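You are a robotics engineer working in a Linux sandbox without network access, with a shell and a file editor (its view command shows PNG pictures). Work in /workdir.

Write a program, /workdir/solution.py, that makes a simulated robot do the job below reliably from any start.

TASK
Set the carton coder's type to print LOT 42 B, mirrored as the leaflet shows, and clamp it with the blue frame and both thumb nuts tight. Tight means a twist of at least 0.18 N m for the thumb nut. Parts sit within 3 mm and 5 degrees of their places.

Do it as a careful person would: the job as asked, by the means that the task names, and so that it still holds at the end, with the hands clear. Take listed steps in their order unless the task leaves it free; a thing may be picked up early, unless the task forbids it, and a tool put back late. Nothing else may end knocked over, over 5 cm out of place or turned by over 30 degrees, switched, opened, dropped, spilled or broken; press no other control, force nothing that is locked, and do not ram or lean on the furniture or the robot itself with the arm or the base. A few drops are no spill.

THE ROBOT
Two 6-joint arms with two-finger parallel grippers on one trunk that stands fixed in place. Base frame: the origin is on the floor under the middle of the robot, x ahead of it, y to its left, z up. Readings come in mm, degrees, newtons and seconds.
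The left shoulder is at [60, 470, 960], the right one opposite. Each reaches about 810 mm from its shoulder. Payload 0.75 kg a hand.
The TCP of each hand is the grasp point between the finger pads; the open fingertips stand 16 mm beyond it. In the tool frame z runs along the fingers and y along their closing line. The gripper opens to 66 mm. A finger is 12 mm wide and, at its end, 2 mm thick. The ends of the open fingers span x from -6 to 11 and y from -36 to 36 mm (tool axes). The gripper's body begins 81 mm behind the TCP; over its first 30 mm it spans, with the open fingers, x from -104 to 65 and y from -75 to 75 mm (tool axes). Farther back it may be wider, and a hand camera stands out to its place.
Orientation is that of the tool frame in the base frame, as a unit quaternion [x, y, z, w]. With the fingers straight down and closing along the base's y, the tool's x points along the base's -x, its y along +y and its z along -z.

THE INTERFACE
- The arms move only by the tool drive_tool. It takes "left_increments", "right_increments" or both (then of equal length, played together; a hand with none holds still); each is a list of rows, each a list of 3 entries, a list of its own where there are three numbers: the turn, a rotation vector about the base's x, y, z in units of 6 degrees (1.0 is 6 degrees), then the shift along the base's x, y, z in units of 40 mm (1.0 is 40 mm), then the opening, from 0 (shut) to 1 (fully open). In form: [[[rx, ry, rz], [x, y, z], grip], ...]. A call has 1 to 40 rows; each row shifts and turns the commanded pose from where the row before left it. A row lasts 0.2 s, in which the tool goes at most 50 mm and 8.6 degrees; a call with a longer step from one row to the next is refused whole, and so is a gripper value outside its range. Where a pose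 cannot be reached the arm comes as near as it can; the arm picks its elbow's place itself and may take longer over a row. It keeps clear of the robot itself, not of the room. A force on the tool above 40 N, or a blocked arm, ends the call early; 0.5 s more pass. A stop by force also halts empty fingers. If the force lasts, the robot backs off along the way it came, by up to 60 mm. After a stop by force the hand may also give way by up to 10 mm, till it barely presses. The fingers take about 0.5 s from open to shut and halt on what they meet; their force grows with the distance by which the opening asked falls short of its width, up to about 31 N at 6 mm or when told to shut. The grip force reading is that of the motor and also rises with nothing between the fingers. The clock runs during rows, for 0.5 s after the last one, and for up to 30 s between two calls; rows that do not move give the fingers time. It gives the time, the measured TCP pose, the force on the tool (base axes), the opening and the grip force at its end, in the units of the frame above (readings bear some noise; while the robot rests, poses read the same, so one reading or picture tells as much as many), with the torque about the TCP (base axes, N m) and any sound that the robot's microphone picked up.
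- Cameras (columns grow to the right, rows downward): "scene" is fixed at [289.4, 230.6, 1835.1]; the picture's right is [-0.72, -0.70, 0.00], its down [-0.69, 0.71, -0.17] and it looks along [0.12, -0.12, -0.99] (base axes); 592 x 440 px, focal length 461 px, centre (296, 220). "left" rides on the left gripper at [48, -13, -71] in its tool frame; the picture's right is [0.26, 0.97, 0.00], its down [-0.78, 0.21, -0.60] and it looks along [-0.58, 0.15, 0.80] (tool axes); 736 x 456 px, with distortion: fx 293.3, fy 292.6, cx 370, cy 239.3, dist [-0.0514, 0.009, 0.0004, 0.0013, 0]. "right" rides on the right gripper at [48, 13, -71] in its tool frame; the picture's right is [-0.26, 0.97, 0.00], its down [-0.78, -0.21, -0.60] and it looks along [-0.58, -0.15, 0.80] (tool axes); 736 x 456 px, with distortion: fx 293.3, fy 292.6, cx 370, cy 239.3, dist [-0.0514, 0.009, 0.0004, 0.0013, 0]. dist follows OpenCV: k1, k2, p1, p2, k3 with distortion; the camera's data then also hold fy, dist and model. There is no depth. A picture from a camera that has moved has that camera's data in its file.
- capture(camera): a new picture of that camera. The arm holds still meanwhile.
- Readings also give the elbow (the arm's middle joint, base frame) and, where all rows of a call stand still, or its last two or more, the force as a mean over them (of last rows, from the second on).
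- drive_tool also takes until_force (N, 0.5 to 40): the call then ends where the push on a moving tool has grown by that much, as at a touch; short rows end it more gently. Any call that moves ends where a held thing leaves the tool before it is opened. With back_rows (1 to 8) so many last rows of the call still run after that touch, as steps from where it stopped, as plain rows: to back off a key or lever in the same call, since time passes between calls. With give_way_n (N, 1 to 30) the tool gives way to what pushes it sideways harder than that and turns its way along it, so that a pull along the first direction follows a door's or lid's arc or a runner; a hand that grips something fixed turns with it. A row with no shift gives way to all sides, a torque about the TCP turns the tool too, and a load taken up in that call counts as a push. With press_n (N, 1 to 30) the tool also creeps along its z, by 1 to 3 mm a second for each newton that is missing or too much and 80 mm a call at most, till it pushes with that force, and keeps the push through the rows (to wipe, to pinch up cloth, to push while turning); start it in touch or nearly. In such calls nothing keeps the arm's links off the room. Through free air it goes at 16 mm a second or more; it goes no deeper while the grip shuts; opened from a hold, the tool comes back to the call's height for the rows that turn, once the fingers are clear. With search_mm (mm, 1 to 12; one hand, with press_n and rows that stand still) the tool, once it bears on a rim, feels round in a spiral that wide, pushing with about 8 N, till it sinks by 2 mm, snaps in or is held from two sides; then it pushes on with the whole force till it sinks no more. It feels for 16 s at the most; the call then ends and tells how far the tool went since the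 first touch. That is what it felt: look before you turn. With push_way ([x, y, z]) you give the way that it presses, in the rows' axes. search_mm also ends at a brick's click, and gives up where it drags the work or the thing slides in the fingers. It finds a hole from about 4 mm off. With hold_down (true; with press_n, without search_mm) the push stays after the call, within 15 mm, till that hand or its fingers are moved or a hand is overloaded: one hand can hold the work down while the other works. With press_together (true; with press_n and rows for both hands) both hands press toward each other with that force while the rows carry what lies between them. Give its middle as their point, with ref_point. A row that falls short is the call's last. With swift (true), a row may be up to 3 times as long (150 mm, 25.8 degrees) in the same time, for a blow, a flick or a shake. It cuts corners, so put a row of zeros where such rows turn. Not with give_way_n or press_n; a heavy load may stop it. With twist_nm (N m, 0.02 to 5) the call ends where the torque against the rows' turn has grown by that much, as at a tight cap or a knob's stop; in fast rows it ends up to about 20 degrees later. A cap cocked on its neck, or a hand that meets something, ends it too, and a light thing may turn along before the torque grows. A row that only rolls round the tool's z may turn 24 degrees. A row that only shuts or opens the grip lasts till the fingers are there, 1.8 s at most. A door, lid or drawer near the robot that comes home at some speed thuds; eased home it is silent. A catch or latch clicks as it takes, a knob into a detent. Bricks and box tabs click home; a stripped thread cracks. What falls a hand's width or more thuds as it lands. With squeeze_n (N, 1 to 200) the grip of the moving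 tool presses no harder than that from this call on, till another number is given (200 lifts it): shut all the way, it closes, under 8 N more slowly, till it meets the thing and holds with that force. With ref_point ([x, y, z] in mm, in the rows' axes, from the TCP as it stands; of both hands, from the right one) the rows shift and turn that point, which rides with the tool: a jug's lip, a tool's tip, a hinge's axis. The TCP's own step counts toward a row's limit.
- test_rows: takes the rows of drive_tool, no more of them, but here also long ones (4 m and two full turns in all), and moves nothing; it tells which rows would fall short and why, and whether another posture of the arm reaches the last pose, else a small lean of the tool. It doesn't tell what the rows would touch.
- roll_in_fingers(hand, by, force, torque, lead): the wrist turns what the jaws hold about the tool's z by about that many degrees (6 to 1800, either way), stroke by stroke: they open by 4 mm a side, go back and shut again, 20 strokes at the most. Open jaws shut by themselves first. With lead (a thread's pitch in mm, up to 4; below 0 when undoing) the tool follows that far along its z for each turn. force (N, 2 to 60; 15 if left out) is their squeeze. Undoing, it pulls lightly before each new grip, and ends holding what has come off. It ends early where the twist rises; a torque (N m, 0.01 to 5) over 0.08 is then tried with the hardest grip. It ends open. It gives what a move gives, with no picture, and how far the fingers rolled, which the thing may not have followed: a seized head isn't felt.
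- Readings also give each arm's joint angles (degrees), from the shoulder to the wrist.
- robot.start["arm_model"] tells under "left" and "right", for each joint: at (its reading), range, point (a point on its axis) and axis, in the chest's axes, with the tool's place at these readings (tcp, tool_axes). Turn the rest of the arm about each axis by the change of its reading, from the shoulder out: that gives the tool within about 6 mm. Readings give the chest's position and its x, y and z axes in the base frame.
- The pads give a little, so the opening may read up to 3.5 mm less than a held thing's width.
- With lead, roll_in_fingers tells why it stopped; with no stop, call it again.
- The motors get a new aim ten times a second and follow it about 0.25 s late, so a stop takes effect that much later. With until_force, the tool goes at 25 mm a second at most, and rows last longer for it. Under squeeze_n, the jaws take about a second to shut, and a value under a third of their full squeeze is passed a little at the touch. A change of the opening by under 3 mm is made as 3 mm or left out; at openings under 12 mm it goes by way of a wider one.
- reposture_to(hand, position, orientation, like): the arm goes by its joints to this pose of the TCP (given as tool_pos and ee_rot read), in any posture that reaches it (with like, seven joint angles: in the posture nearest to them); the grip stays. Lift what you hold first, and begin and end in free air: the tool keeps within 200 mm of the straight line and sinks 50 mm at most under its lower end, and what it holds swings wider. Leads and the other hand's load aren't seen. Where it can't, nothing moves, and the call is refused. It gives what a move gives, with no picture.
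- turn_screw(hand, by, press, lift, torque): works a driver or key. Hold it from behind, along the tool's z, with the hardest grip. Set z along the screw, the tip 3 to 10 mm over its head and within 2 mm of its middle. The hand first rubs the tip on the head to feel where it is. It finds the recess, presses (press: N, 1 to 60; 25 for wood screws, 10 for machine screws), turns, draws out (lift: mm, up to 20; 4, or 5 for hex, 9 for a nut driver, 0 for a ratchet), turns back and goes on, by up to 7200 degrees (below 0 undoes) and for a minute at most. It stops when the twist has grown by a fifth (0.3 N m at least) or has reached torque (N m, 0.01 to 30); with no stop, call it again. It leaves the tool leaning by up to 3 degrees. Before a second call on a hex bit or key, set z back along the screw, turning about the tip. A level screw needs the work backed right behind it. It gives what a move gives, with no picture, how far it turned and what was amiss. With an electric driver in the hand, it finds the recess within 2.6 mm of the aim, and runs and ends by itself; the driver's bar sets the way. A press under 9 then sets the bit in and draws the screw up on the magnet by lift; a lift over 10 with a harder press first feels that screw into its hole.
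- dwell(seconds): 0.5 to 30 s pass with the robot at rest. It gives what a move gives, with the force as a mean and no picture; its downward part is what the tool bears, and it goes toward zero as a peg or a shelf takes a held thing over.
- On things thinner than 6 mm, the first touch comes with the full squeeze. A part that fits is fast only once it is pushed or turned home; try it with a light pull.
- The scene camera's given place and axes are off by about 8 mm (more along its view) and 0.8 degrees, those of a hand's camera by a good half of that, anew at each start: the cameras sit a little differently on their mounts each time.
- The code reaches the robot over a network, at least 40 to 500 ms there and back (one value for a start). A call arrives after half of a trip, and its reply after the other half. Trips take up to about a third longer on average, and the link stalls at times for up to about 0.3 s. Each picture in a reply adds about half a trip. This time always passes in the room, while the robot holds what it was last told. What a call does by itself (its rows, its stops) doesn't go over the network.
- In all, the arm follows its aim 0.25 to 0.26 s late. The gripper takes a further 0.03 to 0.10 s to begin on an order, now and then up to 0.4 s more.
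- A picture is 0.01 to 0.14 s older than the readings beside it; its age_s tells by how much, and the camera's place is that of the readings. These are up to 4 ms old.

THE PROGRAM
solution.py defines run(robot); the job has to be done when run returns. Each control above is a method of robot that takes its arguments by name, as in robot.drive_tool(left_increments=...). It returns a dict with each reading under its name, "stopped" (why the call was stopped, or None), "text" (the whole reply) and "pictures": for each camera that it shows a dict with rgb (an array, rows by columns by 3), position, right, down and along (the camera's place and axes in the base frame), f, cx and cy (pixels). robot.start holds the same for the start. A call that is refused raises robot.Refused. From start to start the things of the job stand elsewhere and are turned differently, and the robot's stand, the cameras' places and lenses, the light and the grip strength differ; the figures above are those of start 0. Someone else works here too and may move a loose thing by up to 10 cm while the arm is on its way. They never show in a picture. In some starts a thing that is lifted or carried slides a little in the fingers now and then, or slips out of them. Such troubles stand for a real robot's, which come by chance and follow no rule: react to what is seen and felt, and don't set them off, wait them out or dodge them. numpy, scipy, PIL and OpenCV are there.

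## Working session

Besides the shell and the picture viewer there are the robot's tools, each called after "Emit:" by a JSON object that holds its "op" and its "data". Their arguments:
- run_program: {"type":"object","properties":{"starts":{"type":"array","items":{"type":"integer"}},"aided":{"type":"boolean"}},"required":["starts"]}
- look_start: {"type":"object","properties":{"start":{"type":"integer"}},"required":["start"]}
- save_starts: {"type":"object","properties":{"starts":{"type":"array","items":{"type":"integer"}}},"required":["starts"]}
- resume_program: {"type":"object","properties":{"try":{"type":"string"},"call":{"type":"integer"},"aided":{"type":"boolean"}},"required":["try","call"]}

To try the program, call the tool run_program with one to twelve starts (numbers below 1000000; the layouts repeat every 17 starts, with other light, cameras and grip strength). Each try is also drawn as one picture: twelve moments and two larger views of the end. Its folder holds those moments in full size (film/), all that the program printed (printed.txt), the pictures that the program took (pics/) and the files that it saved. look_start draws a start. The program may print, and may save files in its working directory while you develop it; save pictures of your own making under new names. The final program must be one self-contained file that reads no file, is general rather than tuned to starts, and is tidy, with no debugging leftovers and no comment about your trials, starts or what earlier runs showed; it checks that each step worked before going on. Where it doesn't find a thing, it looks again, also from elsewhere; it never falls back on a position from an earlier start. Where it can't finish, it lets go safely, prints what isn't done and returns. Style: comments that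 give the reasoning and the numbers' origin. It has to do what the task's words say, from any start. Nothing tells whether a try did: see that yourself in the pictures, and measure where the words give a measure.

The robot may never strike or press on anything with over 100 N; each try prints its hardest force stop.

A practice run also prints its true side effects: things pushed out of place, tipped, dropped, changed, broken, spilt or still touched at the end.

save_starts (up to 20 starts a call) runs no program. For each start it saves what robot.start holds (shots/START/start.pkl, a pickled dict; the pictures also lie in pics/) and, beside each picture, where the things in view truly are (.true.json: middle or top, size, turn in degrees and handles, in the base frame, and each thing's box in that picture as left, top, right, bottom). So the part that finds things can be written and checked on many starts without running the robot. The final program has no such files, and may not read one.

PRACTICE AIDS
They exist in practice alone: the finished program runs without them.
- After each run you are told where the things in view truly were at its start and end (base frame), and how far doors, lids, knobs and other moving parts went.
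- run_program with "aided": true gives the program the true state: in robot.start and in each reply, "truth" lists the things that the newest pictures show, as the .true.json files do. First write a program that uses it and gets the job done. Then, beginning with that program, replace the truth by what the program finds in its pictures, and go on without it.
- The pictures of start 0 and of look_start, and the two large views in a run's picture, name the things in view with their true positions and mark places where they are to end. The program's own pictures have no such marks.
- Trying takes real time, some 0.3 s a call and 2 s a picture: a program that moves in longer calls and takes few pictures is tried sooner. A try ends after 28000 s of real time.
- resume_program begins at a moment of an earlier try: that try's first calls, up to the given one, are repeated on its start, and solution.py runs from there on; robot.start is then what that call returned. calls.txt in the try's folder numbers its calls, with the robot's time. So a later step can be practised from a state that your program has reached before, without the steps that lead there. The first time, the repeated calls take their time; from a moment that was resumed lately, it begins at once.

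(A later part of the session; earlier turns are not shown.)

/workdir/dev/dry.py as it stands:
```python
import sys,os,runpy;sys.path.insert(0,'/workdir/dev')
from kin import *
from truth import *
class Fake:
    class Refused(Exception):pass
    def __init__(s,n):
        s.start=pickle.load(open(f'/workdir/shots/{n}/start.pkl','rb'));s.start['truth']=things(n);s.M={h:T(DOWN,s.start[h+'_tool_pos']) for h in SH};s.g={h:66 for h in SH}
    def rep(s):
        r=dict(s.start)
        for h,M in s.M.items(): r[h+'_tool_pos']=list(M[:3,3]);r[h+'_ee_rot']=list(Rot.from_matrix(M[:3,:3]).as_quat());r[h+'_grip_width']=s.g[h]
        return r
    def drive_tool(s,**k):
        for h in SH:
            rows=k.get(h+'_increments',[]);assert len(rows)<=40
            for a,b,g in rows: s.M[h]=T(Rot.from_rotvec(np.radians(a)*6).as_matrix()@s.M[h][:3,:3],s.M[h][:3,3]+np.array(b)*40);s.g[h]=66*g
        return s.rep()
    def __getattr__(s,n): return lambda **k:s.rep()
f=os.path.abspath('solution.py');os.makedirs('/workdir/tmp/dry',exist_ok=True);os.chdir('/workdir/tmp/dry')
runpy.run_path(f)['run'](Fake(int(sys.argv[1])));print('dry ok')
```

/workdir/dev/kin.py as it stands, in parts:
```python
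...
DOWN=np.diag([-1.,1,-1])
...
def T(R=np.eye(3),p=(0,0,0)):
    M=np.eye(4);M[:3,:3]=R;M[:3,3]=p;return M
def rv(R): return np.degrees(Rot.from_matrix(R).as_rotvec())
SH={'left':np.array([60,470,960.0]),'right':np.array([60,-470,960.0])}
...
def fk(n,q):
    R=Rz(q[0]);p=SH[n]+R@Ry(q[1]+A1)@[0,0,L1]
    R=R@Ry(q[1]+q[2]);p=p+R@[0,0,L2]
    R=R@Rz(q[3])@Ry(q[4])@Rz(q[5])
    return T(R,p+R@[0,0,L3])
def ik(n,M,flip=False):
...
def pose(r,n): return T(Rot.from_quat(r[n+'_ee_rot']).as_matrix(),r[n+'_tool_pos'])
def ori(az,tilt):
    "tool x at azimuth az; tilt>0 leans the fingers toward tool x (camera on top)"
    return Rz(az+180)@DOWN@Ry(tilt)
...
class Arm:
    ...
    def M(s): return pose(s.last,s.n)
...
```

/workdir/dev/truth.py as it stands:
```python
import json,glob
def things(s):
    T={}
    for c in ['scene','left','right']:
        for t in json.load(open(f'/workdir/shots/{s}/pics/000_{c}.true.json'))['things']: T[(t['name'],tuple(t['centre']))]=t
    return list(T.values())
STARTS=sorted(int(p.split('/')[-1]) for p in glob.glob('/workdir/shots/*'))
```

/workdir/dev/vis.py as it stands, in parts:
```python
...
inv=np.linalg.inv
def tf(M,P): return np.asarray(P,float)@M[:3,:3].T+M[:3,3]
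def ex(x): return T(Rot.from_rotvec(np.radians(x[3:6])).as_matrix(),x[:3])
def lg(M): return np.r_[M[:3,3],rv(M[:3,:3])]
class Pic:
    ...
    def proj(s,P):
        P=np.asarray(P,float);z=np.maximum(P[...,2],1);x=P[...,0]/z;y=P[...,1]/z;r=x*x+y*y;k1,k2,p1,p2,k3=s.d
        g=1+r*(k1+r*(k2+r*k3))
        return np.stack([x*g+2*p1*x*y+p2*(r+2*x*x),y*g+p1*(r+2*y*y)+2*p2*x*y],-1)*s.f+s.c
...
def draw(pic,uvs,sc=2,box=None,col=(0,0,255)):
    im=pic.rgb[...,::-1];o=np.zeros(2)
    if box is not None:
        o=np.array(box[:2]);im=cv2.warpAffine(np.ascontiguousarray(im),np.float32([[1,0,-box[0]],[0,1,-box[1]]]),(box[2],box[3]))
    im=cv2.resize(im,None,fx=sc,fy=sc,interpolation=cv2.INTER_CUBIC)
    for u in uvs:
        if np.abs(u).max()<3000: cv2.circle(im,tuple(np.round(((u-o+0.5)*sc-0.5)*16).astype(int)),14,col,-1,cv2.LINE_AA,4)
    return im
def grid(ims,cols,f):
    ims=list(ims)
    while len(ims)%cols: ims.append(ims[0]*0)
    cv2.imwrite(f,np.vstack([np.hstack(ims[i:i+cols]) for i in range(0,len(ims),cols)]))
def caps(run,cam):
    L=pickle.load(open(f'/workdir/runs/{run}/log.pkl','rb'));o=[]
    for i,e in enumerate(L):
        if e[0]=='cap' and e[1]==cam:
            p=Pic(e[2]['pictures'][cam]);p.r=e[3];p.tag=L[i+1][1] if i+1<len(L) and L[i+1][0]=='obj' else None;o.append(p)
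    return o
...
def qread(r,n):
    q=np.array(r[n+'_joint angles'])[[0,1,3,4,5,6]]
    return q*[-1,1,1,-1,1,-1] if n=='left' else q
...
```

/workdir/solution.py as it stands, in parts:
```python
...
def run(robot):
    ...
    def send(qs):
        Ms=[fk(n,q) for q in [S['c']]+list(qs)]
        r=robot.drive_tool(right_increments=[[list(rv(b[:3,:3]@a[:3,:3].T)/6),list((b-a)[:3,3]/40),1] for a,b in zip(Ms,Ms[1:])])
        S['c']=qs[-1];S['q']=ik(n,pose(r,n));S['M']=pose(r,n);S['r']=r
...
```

Emit:
{"op": "run_program", "data": {"starts": [3,9,23,32]}}

```text
start 3: the program crashed; ended at 18 s after 8 calls; force stops 0; side effects: none; picture: runs/014_start3/film.png
truly, at the start (base frame, mm): letter b type block middle [458.0, 53.0, 764.0], turned 38.0 degrees; figure two type block middle [547.0, 26.0, 764.0], turned -71.0 degrees; figure four type block middle [563.0, 80.0, 764.0], turned -143.0 degrees; word lot type block middle [434.0, 210.0, 764.0], turned 150.0 degrees; clamp frame middle [318.0, -279.0, 765.0], turned -91.0 degrees; thumb nut middle [465.0, 105.0, 762.0], turned 141.0 degrees; thumb nut middle [406.0, -188.0, 762.0], turned -30.0 degrees; leaflet middle [487.0, -500.0, 883.0], turned -143.0 degrees; rear open box tuck flap middle [684.0, -295.0, 922.0], turned to 62.0 degrees (shut 10.0, open 80.0); rear open box lid middle [703.0, -295.0, 866.0], turned to 115.0 degrees (shut 0.0, open 115.0); frame rest middle [318.0, -279.0, 756.0], turned -91.0 degrees; type holder middle [482.0, -179.0, 772.0], turned -98.0 degrees; figure seven type block middle [358.0, -92.0, 772.0], turned -98.0 degrees; rear open box left dust flap middle [777.0, -371.0, 828.0], turned to 112.0 degrees (shut 0.0, open 150.0); rear open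 box right dust flap middle [776.0, -218.0, 828.0], turned to 112.0 degrees (shut 0.0, open 150.0); empty sweet box middle [780.0, -295.0, 783.0], turned 90.0 degrees
truly, at the end (base frame, mm): letter b type block middle [458.0, 53.0, 764.0], turned 38.0 degrees; figure two type block middle [547.0, 26.0, 764.0], turned -71.0 degrees; figure four type block middle [563.0, 80.0, 764.0], turned -143.0 degrees; word lot type block middle [434.0, 210.0, 764.0], turned 150.0 degrees; clamp frame middle [318.0, -279.0, 765.0], turned -91.0 degrees; thumb nut middle [465.0, 105.0, 762.0], turned 141.0 degrees; thumb nut middle [406.0, -188.0, 762.0], turned -30.0 degrees; figure one type block middle [370.0, -2.0, 772.0], turned -98.0 degrees; type board middle [372.0, 13.0, 754.0], turned -98.0 degrees; figure seven type block middle [358.0, -92.0, 772.0], turned -98.0 degrees; letter a type block middle [386.0, 112.0, 772.0], turned -98.0 degrees; type holder middle [482.0, -179.0, 772.0], turned -98.0 degrees; marker pen middle [631.0, 51.0, 759.0], turned 0.0 degrees; marker cap middle [630.0, 103.0, 758.0], turned 0.0 degrees; packing slip middle [723.0, -45.0, 751.0], turned 87.0 degrees; frame rest middle [318.0, -279.0, 756.0], turned -91.0 degrees
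truly, parts that move: rear open box tuck flap turns from 10 (shut) to 80 (open) degrees: 62 at the start, 62 to 62 on the way, 62 at the end; rear open box lid turns from 0 (shut) to 115 (open) degrees: 115 at the start, 115 to 115 on the way, 115 at the end; rear open box left dust flap turns from 0 (shut) to 150 (open) degrees: 112 at the start, 112 to 112 on the way, 112 at the end; rear open box right dust flap turns from 0 (shut) to 150 (open) degrees: 112 at the start, 112 to 112 on the way, 112 at the end
3.1 ['time: 3.1']
[ 0.14 -0.21 -1.19 -0.1   0.1   0.54]
Traceback (most recent call last):
  File "solution.py", line 28, in run
    d=np.array([.7,1.8,1,1.2,1.2,1.4]);send([c+d*(-1)**k*(1-k/10) for k in range(11)])
                                       ~~~~^^^^^^^^^^^^^^^^^^^^^^^^^^^^^^^^^^^^^^^^^^^
  File "solution.py", line 12, in send
    r=robot.drive_tool(right_increments=[[list(rv(b[:3,:3]@a[:3,:3].T)/6),list((b-a)[:3,3]/40),1] for a,b in zip(Ms,Ms[1:])])
Refused: row 2 steps farther than a row can; nothing moved

start 9: the program crashed; ended at 18 s after 8 calls; force stops 0; side effects: none; picture: runs/014_start9/film.png
truly, at the start (base frame, mm): letter b type block middle [295.0, 231.0, 763.0], turned 169.0 degrees; figure two type block middle [354.0, -110.0, 763.0], turned 30.0 degrees; figure four type block middle [287.0, 135.0, 763.0], turned 103.0 degrees; word lot type block middle [381.0, 327.0, 763.0], turned 0.0 degrees; clamp frame middle [309.0, -236.0, 764.0], turned -64.0 degrees; thumb nut middle [506.0, 94.0, 761.0], turned 140.0 degrees; thumb nut middle [284.0, 84.0, 761.0], turned 2.0 degrees; figure seven type block middle [336.0, -8.0, 771.0], turned -96.0 degrees; type holder middle [463.0, -90.0, 771.0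], turned -96.0 degrees; frame rest middle [309.0, -236.0, 755.0], turned -64.0 degrees; figure one type block middle [344.0, 83.0, 771.0], turned -96.0 degrees; letter a type block middle [356.0, 197.0, 771.0], turned -96.0 degrees; type board middle [346.0, 98.0, 753.0], turned -96.0 degrees; rear open box tuck flap middle [669.0, -199.0, 921.0], turned to 62.0 degrees (shut 10.0, open 80.0); leaflet middle [480.0, -411.0, 882.0], turned -141.0 degrees; rear open box lid middle [688.0, -198.0, 865.0], turned to 115.0 degrees (shut 0.0, open 115.0)
truly, at the end (base frame, mm): letter b type block middle [295.0, 231.0, 763.0], turned 169.0 degrees; figure two type block middle [354.0, -110.0, 763.0], turned 30.0 degrees; figure four type block middle [287.0, 135.0, 763.0], turned 103.0 degrees; word lot type block middle [381.0, 327.0, 763.0], turned 0.0 degrees; clamp frame middle [309.0, -236.0, 764.0], turned -64.0 degrees; thumb nut middle [506.0, 94.0, 761.0], turned 140.0 degrees; thumb nut middle [284.0, 84.0, 761.0], turned 2.0 degrees; type holder middle [463.0, -90.0, 771.0], turned -96.0 degrees; figure seven type block middle [336.0, -8.0, 771.0], turned -96.0 degrees; figure one type block middle [344.0, 83.0, 771.0], turned -96.0 degrees; type board middle [346.0, 98.0, 753.0], turned -96.0 degrees; marker pen middle [603.0, 145.0, 758.0], turned 2.0 degrees; letter a type block middle [356.0, 197.0, 771.0], turned -96.0 degrees; marker cap middle [600.0, 197.0, 758.0], turned 2.0 degrees; packing slip middle [698.0, 53.0, 750.0], turned 89.0 degrees; rear open box tuck flap middle [669.0, -199.0, 921.0], turned to 62.0 degrees (shut 10.0, open 80.0)
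truly, parts that move: rear open box tuck flap turns from 10 (shut) to 80 (open) degrees: 62 at the start, 62 to 62 on the way, 62 at the end; rear open box lid turns from 0 (shut) to 115 (open) degrees: 115 at the start, 115 to 115 on the way, 115 at the end
2.8 ['time: 2.8']
[-0.26 -1.61 -0.09  0.    0.   -0.16]
Traceback (most recent call last):
  File "solution.py", line 28, in run
    d=np.array([.7,1.8,1,1.2,1.2,1.4]);send([c+d*(-1)**k*(1-k/10) for k in range(11)])
                                       ~~~~^^^^^^^^^^^^^^^^^^^^^^^^^^^^^^^^^^^^^^^^^^^
  File "solution.py", line 12, in send
    r=robot.drive_tool(right_increments=[[list(rv(b[:3,:3]@a[:3,:3].T)/6),list((b-a)[:3,3]/40),1] for a,b in zip(Ms,Ms[1:])])
Refused: row 2 steps farther than a row can; nothing moved

start 23: the program crashed; ended at 13 s after 5 calls; force stops 0; side effects: none; picture: runs/014_start23/film.png
truly, at the start (base frame, mm): letter b type block middle [504.0, 185.0, 768.0], turned 17.0 degrees; figure two type block middle [546.0, 148.0, 762.0], turned 44.0 degrees; figure four type block middle [568.0, 174.0, 768.0], turned 179.0 degrees; word lot type block middle [330.0, 2.0, 768.0], turned -169.0 degrees; clamp frame middle [416.0, -115.0, 770.0], turned -81.0 degrees; thumb nut middle [584.0, 123.0, 767.0], turned 147.0 degrees; thumb nut middle [460.0, 43.0, 767.0], turned -114.0 degrees; figure one type block middle [417.0, 155.0, 776.0], turned -101.0 degrees; letter a type block middle [439.0, 267.0, 776.0], turned -101.0 degrees; type board middle [420.0, 169.0, 759.0], turned -101.0 degrees; figure seven type block middle [400.0, 65.0, 776.0], turned -101.0 degrees; type holder middle [519.0, -28.0, 776.0], turned -101.0 degrees; frame rest middle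 [416.0, -115.0, 761.0], turned -81.0 degrees; marker pen middle [681.0, 193.0, 764.0], turned -3.0 degrees; marker cap middle [682.0, 245.0, 763.0], turned -3.0 degrees; leaflet middle [506.0, -350.0, 887.0], turned -146.0 degrees
truly, at the end (base frame, mm): letter b type block middle [504.0, 185.0, 768.0], turned 17.0 degrees; figure two type block middle [546.0, 148.0, 762.0], turned 44.0 degrees; figure four type block middle [568.0, 174.0, 768.0], turned 179.0 degrees; word lot type block middle [330.0, 2.0, 768.0], turned -169.0 degrees; clamp frame middle [416.0, -115.0, 770.0], turned -81.0 degrees; thumb nut middle [584.0, 123.0, 767.0], turned 147.0 degrees; thumb nut middle [460.0, 43.0, 767.0], turned -114.0 degrees; figure seven type block middle [400.0, 65.0, 776.0], turned -101.0 degrees; type holder middle [519.0, -28.0, 776.0], turned -101.0 degrees; frame rest middle [416.0, -115.0, 761.0], turned -81.0 degrees; figure one type block middle [417.0, 155.0, 776.0], turned -101.0 degrees; type board middle [420.0, 169.0, 759.0], turned -101.0 degrees; letter a type block middle [439.0, 267.0, 776.0], turned -101.0 degrees; rear open box tuck flap middle [714.0, -156.0, 926.0], turned to 62.0 degrees (shut 10.0, open 80.0); marker pen middle [681.0, 193.0, 764.0], turned -3.0 degrees; rear open box lid middle [733.0, -157.0, 870.0], turned to 115.0 degrees (shut 0.0, open 115.0)
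truly, parts that move: rear open box tuck flap turns from 10 (shut) to 80 (open) degrees: 62 at the start, 62 to 62 on the way, 62 at the end; rear open box lid turns from 0 (shut) to 115 (open) degrees: 115 at the start, 115 to 115 on the way, 115 at the end
2.8 ['time: 2.8']
[-0.06 -1.91  0.41 -0.2  -0.5  -0.46]
Traceback (most recent call last):
  File "solution.py", line 26, in run
    d=np.array([1,2.5,2,2,2,2.]);send([c-d,c-d,c-d*.5,c-d*.2,c])
                                 ~~~~^^^^^^^^^^^^^^^^^^^^^^^^^^^
  File "solution.py", line 12, in send
    r=robot.drive_tool(right_increments=[[list(rv(b[:3,:3]@a[:3,:3].T)/6),list((b-a)[:3,3]/40),1] for a,b in zip(Ms,Ms[1:])])
Refused: row 1 steps farther than a row can; nothing moved

start 32: the program crashed; ended at 19 s after 8 calls; force stops 0; side effects: none; picture: runs/014_start32/film.png
truly, at the start (base frame, mm): letter b type block middle [361.0, 170.0, 754.0], turned -128.0 degrees; figure two type block middle [296.0, -67.0, 748.0], turned 169.0 degrees; figure four type block middle [353.0, 32.0, 754.0], turned 86.0 degrees; word lot type block middle [477.0, 292.0, 754.0], turned -167.0 degrees; clamp frame middle [250.0, -191.0, 755.0], turned -94.0 degrees; thumb nut middle [395.0, 117.0, 752.0], turned -105.0 degrees; thumb nut middle [397.0, 236.0, 752.0], turned -132.0 degrees; type holder middle [423.0, -62.0, 762.0], turned -96.0 degrees; letter a type block middle [316.0, 225.0, 762.0], turned -96.0 degrees; figure seven type block middle [296.0, 20.0, 762.0], turned -96.0 degrees; frame rest middle [250.0, -191.0, 746.0], turned -94.0 degrees; figure one type block middle [305.0, 111.0, 762.0], turned -96.0 degrees; type board middle [306.0, 126.0, 744.0], turned -96.0 degrees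; rear open box tuck flap middle [628.0, -172.0, 912.0], turned to 62.0 degrees (shut 10.0, open 80.0); leaflet middle [439.0, -384.0, 873.0], turned -141.0 degrees; marker cap middle [560.0, 225.0, 749.0], turned 2.0 degrees
truly, at the end (base frame, mm): letter b type block middle [361.0, 170.0, 754.0], turned -128.0 degrees; figure two type block middle [296.0, -67.0, 748.0], turned 169.0 degrees; figure four type block middle [353.0, 32.0, 754.0], turned 86.0 degrees; word lot type block middle [477.0, 292.0, 754.0], turned -167.0 degrees; clamp frame middle [250.0, -191.0, 755.0], turned -94.0 degrees; thumb nut middle [395.0, 117.0, 752.0], turned -105.0 degrees; thumb nut middle [397.0, 236.0, 752.0], turned -132.0 degrees; type holder middle [423.0, -62.0, 762.0], turned -96.0 degrees; figure seven type block middle [296.0, 20.0, 762.0], turned -96.0 degrees; figure one type block middle [305.0, 111.0, 762.0], turned -96.0 degrees; type board middle [306.0, 126.0, 744.0], turned -96.0 degrees; marker pen middle [564.0, 172.0, 749.0], turned 2.0 degrees; rear open box lid middle [648.0, -171.0, 856.0], turned to 115.0 degrees (shut 0.0, open 115.0); packing slip middle [658.0, 80.0, 741.0], turned 89.0 degrees; rear open box right dust flap middle [718.0, -91.0, 818.0], turned to 112.0 degrees (shut 0.0, open 150.0); marker cap middle [560.0, 225.0, 749.0], turned 2.0 degrees
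truly, parts that move: rear open box tuck flap turns from 10 (shut) to 80 (open) degrees: 62 at the start, 62 to 62 on the way, 62 at the end; rear open box lid turns from 0 (shut) to 115 (open) degrees: 115 at the start, 115 to 115 on the way, 115 at the end; rear open box right dust flap turns from 0 (shut) to 150 (open) degrees: 112 at the start, 112 to 112 on the way, 112 at the end
2.9 ['time: 2.9']
[-0.16 -1.61 -0.09 -0.1   0.3   0.04]
Traceback (most recent call last):
  File "solution.py", line 28, in run
    d=np.array([.7,1.8,1,1.2,1.2,1.4]);send([c+d*(-1)**k*(1-k/10) for k in range(11)])
                                       ~~~~^^^^^^^^^^^^^^^^^^^^^^^^^^^^^^^^^^^^^^^^^^^
  File "solution.py", line 12, in send
    r=robot.drive_tool(right_increments=[[list(rv(b[:3,:3]@a[:3,:3].T)/6),list((b-a)[:3,3]/40),1] for a,b in zip(Ms,Ms[1:])])
Refused: row 2 steps farther than a row can; nothing moved
```

```bash
cd /workdir; ls -d runs/* | tail -4; cat > tmp/k4.py <<'E'
import sys,glob;sys.path.insert(0,'/workdir/dev')
from vis import *
for f in sorted(glob.glob('runs/*/o.pkl'))[-4:]:
    o=pickle.load(open(f,'rb'));print(f)
    for m in range(4):
        print(m,'err',np.array([np.sqrt(np.mean([a[6]@a[6] for a in o if a[1]==m and a[2]==it])) for it in range(4)]),'jerr',np.std([a[5]-a[3] for a in o if a[1]==m and a[2]>0],0),'lag',np.mean([a[4]-a[5] for a in o if a[1]==m],0),np.std([a[4]-a[5] for a in o if a[1]==m],0))
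E
python3 tmp/k4.py
```

```text
runs/014_start23
runs/014_start3
runs/014_start32
runs/014_start9
```

```bash
cd /workdir && python3 - <<'E'
s=open('solution.py').read()
s=s.replace("""        Ms=[fk(n,q) for q in [S['c']]+list(qs)]
""","""        Q=[S['c']]
        for q in qs:
            a=Q[-1];d=lg(inv(fk(n,a))@fk(n,q));k=int(max(np.linalg.norm(d[:3])/46,np.linalg.norm(d[3:])/8))+1
            Q+=[a+(q-a)*(i+1)/k for i in range(k)]
        Ms=[fk(n,q) for q in Q]
""").replace("[1,2.5,2,2,2,2.]","[1,2.5,-2.5,2,2,2.]").replace("[.7,1.8,1,1.2,1.2,1.4]","[.7,1.8,-1.5,1.2,1.2,1.4]")
open('solution.py','w').write(s)
s=open('dev/dry.py').read()
s=s.replace("assert len(rows)<=40","assert len(rows)<=40 and all(np.linalg.norm(a)*6<=8.6 and np.linalg.norm(b)<=1.25 and 0<=g<=1 for a,b,g in rows)")
s=s.replace("    def __getattr__","""    def reposture_to(s,hand,position,orientation,like=None):
        s.M[hand]=T(Rot.from_quat(orientation).as_matrix(),position);return s.rep()
    def __getattr__""")
open('dev/dry.py','w').write(s)
E
python3 dev/dry.py 3
```

```text
0.0 ['time: 0.0']
[31.94  0.79 -1.99  0.1  -0.1  32.04]
dry ok
```

Emit:
{"op": "run_program", "data": {"starts": [3,23], "aided": true}}

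```text
start 3: the program ran to its end; ended at 238 s after 104 calls; force stops 0; side effects: none; picture: runs/015_start3/film.png
truly, at the start (base frame, mm): letter b type block middle [458.0, 53.0, 764.0], turned 38.0 degrees; figure two type block middle [547.0, 26.0, 764.0], turned -71.0 degrees; figure four type block middle [563.0, 80.0, 764.0], turned -143.0 degrees; word lot type block middle [434.0, 210.0, 764.0], turned 150.0 degrees; clamp frame middle [318.0, -279.0, 765.0], turned -91.0 degrees; thumb nut middle [465.0, 105.0, 762.0], turned 141.0 degrees; thumb nut middle [406.0, -188.0, 762.0], turned -30.0 degrees; leaflet middle [487.0, -500.0, 883.0], turned -143.0 degrees; rear open box tuck flap middle [684.0, -295.0, 922.0], turned to 62.0 degrees (shut 10.0, open 80.0); rear open box lid middle [703.0, -295.0, 866.0], turned to 115.0 degrees (shut 0.0, open 115.0); frame rest middle [318.0, -279.0, 756.0], turned -91.0 degrees; type holder middle [482.0, -179.0, 772.0], turned -98.0 degrees; figure seven type block middle [358.0, -92.0, 772.0], turned -98.0 degrees; rear open box left dust flap middle [777.0, -371.0, 828.0], turned to 112.0 degrees (shut 0.0, open 150.0); rear open box right dust flap middle [776.0, -218.0, 828.0], turned to 112.0 degrees (shut 0.0, open 150.0); empty sweet box middle [780.0, -295.0, 783.0], turned 90.0 degrees
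truly, at the end (base frame, mm): letter b type block middle [458.0, 53.0, 764.0], turned 38.0 degrees; figure two type block middle [547.0, 26.0, 764.0], turned -71.0 degrees; figure four type block middle [563.0, 80.0, 764.0], turned -143.0 degrees; word lot type block middle [434.0, 210.0, 764.0], turned 150.0 degrees; clamp frame middle [318.0, -279.0, 765.0], turned -91.0 degrees; thumb nut middle [465.0, 105.0, 762.0], turned 141.0 degrees; thumb nut middle [406.0, -188.0, 762.0], turned -30.0 degrees; type holder middle [482.0, -179.0, 772.0], turned -98.0 degrees; figure seven type block middle [358.0, -92.0, 772.0], turned -98.0 degrees; figure one type block middle [370.0, -2.0, 772.0], turned -98.0 degrees; type board middle [372.0, 13.0, 754.0], turned -98.0 degrees; marker pen middle [631.0, 51.0, 759.0], turned 0.0 degrees; letter a type block middle [386.0, 112.0, 772.0], turned -98.0 degrees; packing slip middle [723.0, -45.0, 751.0], turned 87.0 degrees; marker cap middle [630.0, 103.0, 758.0], turned 0.0 degrees; rear open box tuck flap middle [684.0, -295.0, 922.0], turned to 62.0 degrees (shut 10.0, open 80.0)
truly, parts that move: rear open box tuck flap turns from 10 (shut) to 80 (open) degrees: 62 at the start, 62 to 62 on the way, 62 at the end; rear open box lid turns from 0 (shut) to 115 (open) degrees: 115 at the start, 115 to 115 on the way, 115 at the end; rear open box left dust flap turns from 0 (shut) to 150 (open) degrees: 112 at the start, 112 to 112 on the way, 112 at the end; rear open box right dust flap turns from 0 (shut) to 150 (open) degrees: 112 at the start, 112 to 112 on the way, 112 at the end
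3.1 ['time: 3.1']
[ 0.14 -0.21 -1.19 -0.1   0.1   0.54]

start 23: the program ran to its end; ended at 260 s after 104 calls; force stops 0; side effects: none; picture: runs/015_start23/film.png
truly, at the start (base frame, mm): letter b type block middle [504.0, 185.0, 768.0], turned 17.0 degrees; figure two type block middle [546.0, 148.0, 762.0], turned 44.0 degrees; figure four type block middle [568.0, 174.0, 768.0], turned 179.0 degrees; word lot type block middle [330.0, 2.0, 768.0], turned -169.0 degrees; clamp frame middle [416.0, -115.0, 770.0], turned -81.0 degrees; thumb nut middle [584.0, 123.0, 767.0], turned 147.0 degrees; thumb nut middle [460.0, 43.0, 767.0], turned -114.0 degrees; figure one type block middle [417.0, 155.0, 776.0], turned -101.0 degrees; letter a type block middle [439.0, 267.0, 776.0], turned -101.0 degrees; type board middle [420.0, 169.0, 759.0], turned -101.0 degrees; figure seven type block middle [400.0, 65.0, 776.0], turned -101.0 degrees; type holder middle [519.0, -28.0, 776.0], turned -101.0 degrees; frame rest middle [416.0, -115.0, 761.0], turned -81.0 degrees; marker pen middle [681.0, 193.0, 764.0], turned -3.0 degrees; marker cap middle [682.0, 245.0, 763.0], turned -3.0 degrees; leaflet middle [506.0, -350.0, 887.0], turned -146.0 degrees
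truly, at the end (base frame, mm): letter b type block middle [504.0, 185.0, 768.0], turned 17.0 degrees; figure two type block middle [546.0, 148.0, 762.0], turned 44.0 degrees; figure four type block middle [568.0, 174.0, 768.0], turned 179.0 degrees; word lot type block middle [330.0, 2.0, 768.0], turned -169.0 degrees; clamp frame middle [416.0, -115.0, 770.0], turned -81.0 degrees; thumb nut middle [584.0, 123.0, 767.0], turned 147.0 degrees; thumb nut middle [460.0, 43.0, 767.0], turned -114.0 degrees; type holder middle [519.0, -28.0, 776.0], turned -101.0 degrees; frame rest middle [416.0, -115.0, 761.0], turned -81.0 degrees; figure seven type block middle [400.0, 65.0, 776.0], turned -101.0 degrees; rear open box tuck flap middle [714.0, -156.0, 926.0], turned to 62.0 degrees (shut 10.0, open 80.0); rear open box lid middle [733.0, -157.0, 870.0], turned to 115.0 degrees (shut 0.0, open 115.0); leaflet middle [506.0, -350.0, 887.0], turned -146.0 degrees; figure one type block middle [417.0, 155.0, 776.0], turned -101.0 degrees; type board middle [420.0, 169.0, 759.0], turned -101.0 degrees; letter a type block middle [439.0, 267.0, 776.0], turned -101.0 degrees
truly, parts that move: rear open box tuck flap turns from 10 (shut) to 80 (open) degrees: 62 at the start, 62 to 62 on the way, 62 at the end; rear open box lid turns from 0 (shut) to 115 (open) degrees: 115 at the start, 115 to 115 on the way, 115 at the end; rear open box right dust flap turns from 0 (shut) to 150 (open) degrees: 112 at the start, 112 to 112 on the way, 112 at the end
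2.8 ['time: 2.8']
[-0.06 -1.91  0.41 -0.2  -0.5  -0.46]
```

```bash
cd /workdir; python3 tmp/k4.py
```

```text
runs/015_start23/o.pkl
0 err [12.29  0.82  1.11  1.  ] jerr [0.07 0.29 0.46 0.12 0.35 0.17] lag [ 0.18 -0.62 -0.8   0.43  0.01  0.16] [0.08 0.24 0.44 0.15 0.28 0.2 ]
1 err [16.08  5.47  2.88  2.87] jerr [0.1  0.19 0.49 0.13 0.37 0.21] lag [-0.11 -1.73 -0.02  0.25 -0.29 -0.2 ] [0.08 0.23 0.49 0.13 0.31 0.18]
2 err [7.   7.66 7.28 4.14] jerr [0.06 0.22 0.24 0.14 0.27 0.15] lag [-0.06 -1.56 -0.03  0.25 -0.31 -0.2 ] [0.12 0.7  0.39 0.14 0.2  0.23]
3 err [17.61  2.54  2.74  1.71] jerr [0.09 0.23 0.23 0.18 0.32 0.19] lag [-0.03 -1.67  0.03  0.25 -0.38 -0.2 ] [0.08 0.24 0.35 0.16 0.22 0.21]
runs/015_start3/o.pkl
0 err [12.98  1.95  1.6   1.57] jerr [0.08 0.35 0.57 0.17 0.43 0.22] lag [ 0.35 -0.53 -0.98  0.38  0.11  0.34] [0.06 0.25 0.45 0.17 0.31 0.19]
1 err [18.12  4.97  1.69  2.8 ] jerr [0.04 0.25 0.31 0.13 0.31 0.14] lag [-0.05 -1.56 -0.61  0.13  0.01  0.05] [0.04 0.19 0.27 0.13 0.22 0.11]
2 err [6.89 7.68 6.69 4.04] jerr [0.04 0.24 0.36 0.16 0.27 0.1 ] lag [ 0.11 -1.34 -0.38  0.1  -0.1   0.08] [0.14 0.74 0.47 0.17 0.3  0.13]
3 err [17.65  3.78  2.55  2.95] jerr [0.1  0.22 0.42 0.13 0.3  0.2 ] lag [ 0.05 -1.43 -0.42  0.14 -0.08  0.02] [0.07 0.16 0.28 0.12 0.25 0.13]
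```

```bash
cd /workdir && cat > tmp/k3.py <<'E'
import sys;sys.path.insert(0,'/workdir/dev')
from vis import *
np.set_printoptions(precision=1)
L=pickle.load(open(f'runs/005_start3/log.pkl','rb'));n='right'
E=[e for e in L if e[0]=='go' and e[1]==n]
C=np.array([ik(n,e[2]) for e in E]);Q=np.array([qread(e[3],n) for e in E])
d=np.abs(np.diff(C,axis=0))
for j in (2,4):
    k=np.where((d[:,j]>0.01)&(np.delete(d,j,1).max(1)<0.01))[0]+1
    for i in k: print('%.2f'%(C[i,j]-C[k[0]-1,j]),(Q[i]-Q[k[0]-1])[[1,2,4]],(pose(E[i][3],n)-E[i][2])[:3,3],end=' | ' if i%2 else '\n')
    print()
np.set_printoptions(precision=2)
o=pickle.load(open('runs/015_start23/o.pkl','rb'))
for a in [a for a in o if a[1]==0][:12]: print(a[2],a[4]-a[7],a[7]-a[3],a[6])
E
python3 tmp/k3.py
```

```text
0.08 [0.  0.2 0. ] [ -4.   -4.7 -11.5]
0.16 [0.  0.2 0. ] [ -3.7  -4.5 -11.2]
0.24 [ 0.   0.4 -0.2] [ -3.9  -4.8 -12. ]
0.32 [ 0.   0.7 -0.4] [ -4.4  -5.2 -12.5]
0.40 [ 0.   1.  -0.6] [ -4.5  -5.2 -13.1]
0.48 [-0.1  1.  -0.6] [ -4.3  -5.1 -12.5]
0.56 [-0.1  0.9  0.1] [ -5.5  -5.5 -11.5]
0.64 [-0.1  0.9  0.1] [ -5.1  -5.2 -11.1]
0.72 [-0.1  0.9  0. ] [ -4.5  -4.9 -10.5]
-1.88 [-0.1 -1.5  0.2] [ -5.5  -5.1 -12. ]
-1.96 [-0.1 -1.5  0.2] [ -5.8  -5.6 -12.5]
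-2.04 [-0.1 -1.6  0.2] [ -5.7  -5.7 -12.7]
-2.12 [-0.1 -1.7  0.2] [ -5.9  -5.5 -12.8]
-2.20 [-0.1 -1.8  0.3] [ -6.3  -5.7 -13.2]
-2.28 [-0.1 -1.8  0.1] [ -5.9  -5.1 -13. ]
-2.36 [-0.1 -1.8  0.1] [ -6.3  -5.3 -13.4]
-2.44 [-0.1 -1.8  0.1] [ -6.6  -5.5 -13.9]
-2.52 [-0.1 -1.9  0.2] [ -6.6  -5.6 -13.4]
-2.60 [-0.1 -1.9 -0.6] [ -4.6  -4.9 -13.5]

0.10 [0. 0. 0.] [ -5.   -5.3 -12.4]
0.20 [0. 0. 0.] [ -4.7  -5.2 -12.3]
0.30 [0. 0. 0.] [ -4.4  -5.  -12.2]
0.40 [0. 0. 0.] [ -4.1  -4.8 -12.2]
0.50 [0.  0.  0.3] [ -4.7  -5.2 -12.3]
0.60 [0.  0.  0.4] [ -4.9  -5.4 -12.4]
0.70 [0.  0.  0.4] [ -4.6  -5.2 -12.3]
0.80 [0.  0.  0.4] [ -4.3  -5.1 -12.2]
0.90 [0.  0.  0.6] [ -4.7  -4.7 -12. ]
-1.70 [ 0.   0.  -1.4] [ -6.4  -5.2 -12.7]
-1.80 [ 0.  -0.1 -1.4] [ -6.4  -5.1 -12.2]
-1.90 [ 0.  -0.1 -1.4] [ -6.6  -5.1 -12.2]
-2.00 [ 0.  -0.1 -1.4] [ -7.   -5.3 -12.2]
-2.10 [ 0.  -0.1 -2.4] [ -4.1  -4.2 -11.6]
-2.20 [ 0.  -0.1 -2.5] [ -4.3  -4.3 -11.7]
-2.30 [ 0.  -0.1 -2.5] [ -4.6  -4.4 -11.8]
-2.40 [ 0.  -0.1 -2.5] [ -4.9  -4.5 -11.9]
-2.50 [ 0.  -0.1 -2.4] [ -5.6  -4.9 -12. ]
-2.60 [ 0.  -0.1 -2.4] [ -5.9  -5.  -12.1]

0 [ 0.26 -0.32 -1.48  0.39  0.34  0.6 ] [-0.26  0.32  1.48 -0.39 -0.34 -0.6 ] [ -1.22  -6.06 -12.14]
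1 [ 0.29 -0.23 -1.72  0.14  0.5   0.43] [-0.06 -0.08  0.28  0.31 -0.14  0.  ] [-0.32 -0.26 -0.34]
2 [ 0.31 -0.54 -1.2   0.2   0.24  0.71] [-0.06  0.32 -0.52  0.11  0.26 -0.4 ] [1.08 0.14 0.26]
3 [ 0.23 -0.43 -1.34  0.17  0.5   0.61] [ 0.14 -0.08  0.18  0.01 -0.34  0.  ] [-0.82  0.84 -0.14]
0 [ 0.23 -0.45 -0.98  0.32  0.05  0.44] [-0.23  0.45  0.98 -0.32 -0.05 -0.44] [ -1.32  -5.76 -10.65]
1 [ 0.19 -0.6  -0.85  0.41 -0.1   0.17] [ 0.07  0.15 -0.12 -0.02  0.15  0.16] [-0.32  0.04 -0.15]
2 [ 0.25 -0.43 -1.08  0.3   0.18  0.25] [-0.03 -0.05  0.18  0.18 -0.25 -0.14] [-0.02  0.34  0.45]
3 [ 0.33 -0.49 -1.    0.35  0.15  0.44] [-0.13  0.05  0.08  0.08 -0.15 -0.34] [ 0.88 -0.86 -0.75]
0 [ 0.08 -0.65 -0.76  0.27 -0.01  0.13] [-0.08  0.65  0.76 -0.27  0.01 -0.13] [-1.91 -3.75 -9.75]
1 [ 0.21 -0.7  -0.78  0.14  0.05  0.32] [-0.18  0.05  0.16  0.23 -0.19 -0.23] [ 0.89 -0.65 -0.65]
2 [ 0.13 -0.74 -0.63  0.29 -0.12  0.17] [ 0.02  0.05 -0.04  0.03  0.11 -0.03] [-0.21  0.15  0.55]
3 [ 0.02 -0.56 -0.67  0.36 -0.21  0.23] [ 0.12 -0.05 -0.04 -0.07  0.21 -0.03] [-0.91 -0.25  0.35]
```

```bash
cd /workdir && cat > solution.py <<'E'
import sys;sys.path.insert(0,'/workdir/dev')
from vis import *
def run(robot):
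    out=[]
    C={'left':T(DOWN,[400,470,1000]),'right':T(ori(120,25),[400,-130,950])}
    for n in C: robot.reposture_to(hand=n,position=list(C[n][:3,3]),orientation=list(Rot.from_matrix(C[n][:3,:3]).as_quat()))
    for k,(ax,st) in enumerate([(5,.1),(1,.2),(4,.1),(2,-.2),(3,.1)]):
        for m in [20]+[1]*18+[-1]*18:
            d=np.eye(6)[ax]*st*m;row=[[list(d[3:]/6),list(d[:3]/40),1]]
            r=robot.drive_tool(left_increments=row,right_increments=row)
            for n in C:
                C[n]=T(ex(d)[:3,:3]@C[n][:3,:3],C[n][:3,3]+d[:3]);out.append((n,ax,C[n].copy(),pose(r,n),qread(r,n)))
    pickle.dump(out,open('o2.pkl','wb'))
E
python3 dev/dry.py 3
```

```text
dry ok
```

Emit:
{"op": "run_program", "data": {"starts": [23], "aided": true}}

```text
start 23: the program ran to its end; ended at 186 s after 187 calls; force stops 0; side effects: none; picture: runs/016_start23/film.png
truly, at the start (base frame, mm): letter b type block middle [504.0, 185.0, 768.0], turned 17.0 degrees; figure two type block middle [546.0, 148.0, 762.0], turned 44.0 degrees; figure four type block middle [568.0, 174.0, 768.0], turned 179.0 degrees; word lot type block middle [330.0, 2.0, 768.0], turned -169.0 degrees; clamp frame middle [416.0, -115.0, 770.0], turned -81.0 degrees; thumb nut middle [584.0, 123.0, 767.0], turned 147.0 degrees; thumb nut middle [460.0, 43.0, 767.0], turned -114.0 degrees; figure one type block middle [417.0, 155.0, 776.0], turned -101.0 degrees; letter a type block middle [439.0, 267.0, 776.0], turned -101.0 degrees; type board middle [420.0, 169.0, 759.0], turned -101.0 degrees; figure seven type block middle [400.0, 65.0, 776.0], turned -101.0 degrees; type holder middle [519.0, -28.0, 776.0], turned -101.0 degrees; frame rest middle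 [416.0, -115.0, 761.0], turned -81.0 degrees; marker pen middle [681.0, 193.0, 764.0], turned -3.0 degrees; marker cap middle [682.0, 245.0, 763.0], turned -3.0 degrees; leaflet middle [506.0, -350.0, 887.0], turned -146.0 degrees
truly, at the end (base frame, mm): letter b type block middle [504.0, 185.0, 768.0], turned 17.0 degrees; figure two type block middle [546.0, 148.0, 762.0], turned 44.0 degrees; figure four type block middle [568.0, 174.0, 768.0], turned 179.0 degrees; word lot type block middle [330.0, 2.0, 768.0], turned -169.0 degrees; clamp frame middle [416.0, -115.0, 770.0], turned -81.0 degrees; thumb nut middle [584.0, 123.0, 767.0], turned 147.0 degrees; thumb nut middle [460.0, 43.0, 767.0], turned -114.0 degrees; frame rest middle [416.0, -115.0, 761.0], turned -81.0 degrees; type holder middle [519.0, -28.0, 776.0], turned -101.0 degrees; figure seven type block middle [400.0, 65.0, 776.0], turned -101.0 degrees; leaflet middle [506.0, -350.0, 887.0], turned -146.0 degrees; letter a type block middle [439.0, 267.0, 776.0], turned -101.0 degrees; rear open box tuck flap middle [714.0, -156.0, 926.0], turned to 62.0 degrees (shut 10.0, open 80.0); figure one type block middle [417.0, 155.0, 776.0], turned -101.0 degrees; rear open box lid middle [733.0, -157.0, 870.0], turned to 115.0 degrees (shut 0.0, open 115.0); type board middle [420.0, 169.0, 759.0], turned -101.0 degrees
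truly, parts that move: rear open box tuck flap turns from 10 (shut) to 80 (open) degrees: 62 at the start, 62 to 62 on the way, 62 at the end; rear open box lid turns from 0 (shut) to 115 (open) degrees: 115 at the start, 115 to 115 on the way, 115 at the end
```

```bash
cd /workdir && cat > tmp/k5.py <<'E'
import sys,glob;sys.path.insert(0,'/workdir/dev')
from vis import *
o=pickle.load(open(sorted(glob.glob('runs/*/o2.pkl'))[-1],'rb'))
for ax in (5,1,4,2,3):
  for n in SH:
    A=[a for a in o if a[0]==n and a[1]==ax]
    if ax<3: v=[a[3][ax,3]-A[0][2][ax,3] for a in A]
    else: v=[rv(fk(n,a[4])[:3,:3]@A[0][2][:3,:3].T)[ax-3] for a in A]
    print(n,ax,' '.join('%.1f'%x for x in v))
E
python3 tmp/k5.py
```

```text
left 5 -0.8 -0.7 -0.7 -0.5 -0.5 -0.5 -0.2 -0.1 0.1 0.2 0.2 0.2 0.4 0.4 0.4 0.4 0.8 0.9 1.1 1.2 1.2 1.2 1.2 1.2 1.2 1.2 1.2 0.8 0.6 0.6 0.6 0.6 0.6 0.3 0.3 0.3 -0.1
right 5 -0.2 -0.0 -0.0 -0.0 0.2 0.2 0.2 0.7 0.7 0.7 0.7 1.2 1.2 1.2 1.2 1.2 1.5 1.5 1.5 1.6 1.6 1.6 1.6 1.6 1.5 1.5 1.5 1.4 1.4 1.4 1.4 0.9 0.9 0.9 0.9 0.9 0.3
left 1 -1.9 -1.9 -1.9 -1.4 -1.4 -1.4 -0.5 -0.5 0.0 0.0 0.0 0.8 0.8 0.8 0.8 0.8 1.5 1.5 1.5 1.5 1.5 1.5 1.5 1.4 1.4 1.4 1.4 1.4 1.4 1.4 1.4 1.4 1.4 1.4 1.4 1.4 1.4
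right 1 -4.4 -4.4 -4.4 -4.4 -4.3 -4.3 -4.3 -4.3 -3.6 -3.2 -2.5 -2.5 -2.2 -2.2 -1.6 -1.4 -0.8 -0.8 -0.8 -0.8 -0.8 -0.9 -0.8 -0.8 -0.8 -0.8 -0.8 -0.8 -0.8 -0.8 -0.8 -0.8 -0.8 -0.8 -0.8 -0.8 -0.8
left 4 1.1 1.3 1.3 1.5 1.5 1.5 1.8 1.8 1.8 2.3 2.3 2.3 2.3 2.3 2.3 2.3 3.1 3.1 3.1 3.1 3.1 2.8 2.8 2.8 2.6 2.6 2.4 2.4 2.1 2.1 2.1 2.1 1.9 1.9 1.9 1.6 1.6
right 4 0.8 0.8 0.9 1.3 1.3 1.3 1.3 1.8 1.7 1.7 1.7 1.7 2.0 2.0 2.0 2.0 2.5 2.5 2.5 2.5 2.5 2.5 2.5 2.5 2.0 2.0 2.0 2.0 2.0 2.0 1.8 1.8 1.8 1.3 1.3 1.3 1.1
left 2 -7.1 -7.1 -7.2 -7.8 -7.8 -8.1 -8.1 -8.7 -8.7 -8.7 -8.8 -8.8 -8.8 -9.2 -9.3 -9.3 -9.3 -10.0 -10.0 -10.0 -10.0 -10.0 -10.0 -10.0 -10.0 -10.0 -10.0 -10.1 -10.1 -10.1 -10.1 -10.1 -10.1 -10.1 -10.0 -10.0 -10.0
right 2 -9.9 -11.6 -11.6 -11.6 -11.6 -11.6 -11.6 -11.6 -12.0 -12.0 -12.0 -12.0 -12.0 -13.3 -13.3 -13.3 -13.5 -13.5 -13.5 -13.5 -13.5 -13.5 -13.5 -13.5 -13.5 -13.5 -13.5 -13.5 -13.5 -13.5 -13.5 -13.5 -13.5 -13.3 -13.3 -13.3 -13.3
left 3 -0.1 -0.1 -0.1 0.2 0.2 0.2 0.6 0.6 0.6 0.8 0.8 0.9 1.0 1.0 1.2 1.2 1.3 1.4 1.6 1.6 1.6 1.6 1.6 1.5 1.5 1.0 0.9 0.9 0.9 0.9 0.9 0.9 0.5 0.5 0.3 0.3 0.3
right 3 -1.7 -1.3 -1.3 -1.3 -1.1 -1.1 -1.1 -0.7 -0.6 -0.4 -0.4 -0.4 -0.4 -0.4 -0.1 -0.1 0.1 0.1 0.1 0.2 0.1 0.1 0.1 0.1 0.0 -0.0 -0.0 -0.0 -0.0 -0.3 -0.4 -0.4 -0.7 -0.7 -0.7 -0.9 -1.5
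```

```bash
cd /workdir && cat > tmp/v2.py <<'E'
import sys;sys.path.insert(0,'/workdir/dev')
from vis import *
mo=pickle.load(open('tmp/c2.pkl','rb'))
ims=[]
for s,n in [(9,'left'),(23,'right'),(9,'right')]:
    PS=[p for p in caps(f'010_start{s}',n) if p.tag=='g']
    E=mo[s,n][0]
    for p in (PS[3],PS[0],PS[1]):
        w=p.r[n+'_grip_width']
        P=np.vstack([(np.linspace(a,b,25)+[0,w/2,0])*[1,sg,1] for sg in(-1,1) for a,b in [((8.5,1.9,15),(20,27.6,-43)),((-1.3,0,14),(-30,8,-64))]])
        p.rgb=(255*(p.rgb/255)**.6).astype(np.uint8)
        ims.append(cv2.resize(draw(p,p.proj(tf(inv(E),P)),1),None,fx=.7,fy=.7,interpolation=3))
grid(ims,3,'tmp/a.png')
E
python3 tmp/v2.py
```

```text
(no output)
```

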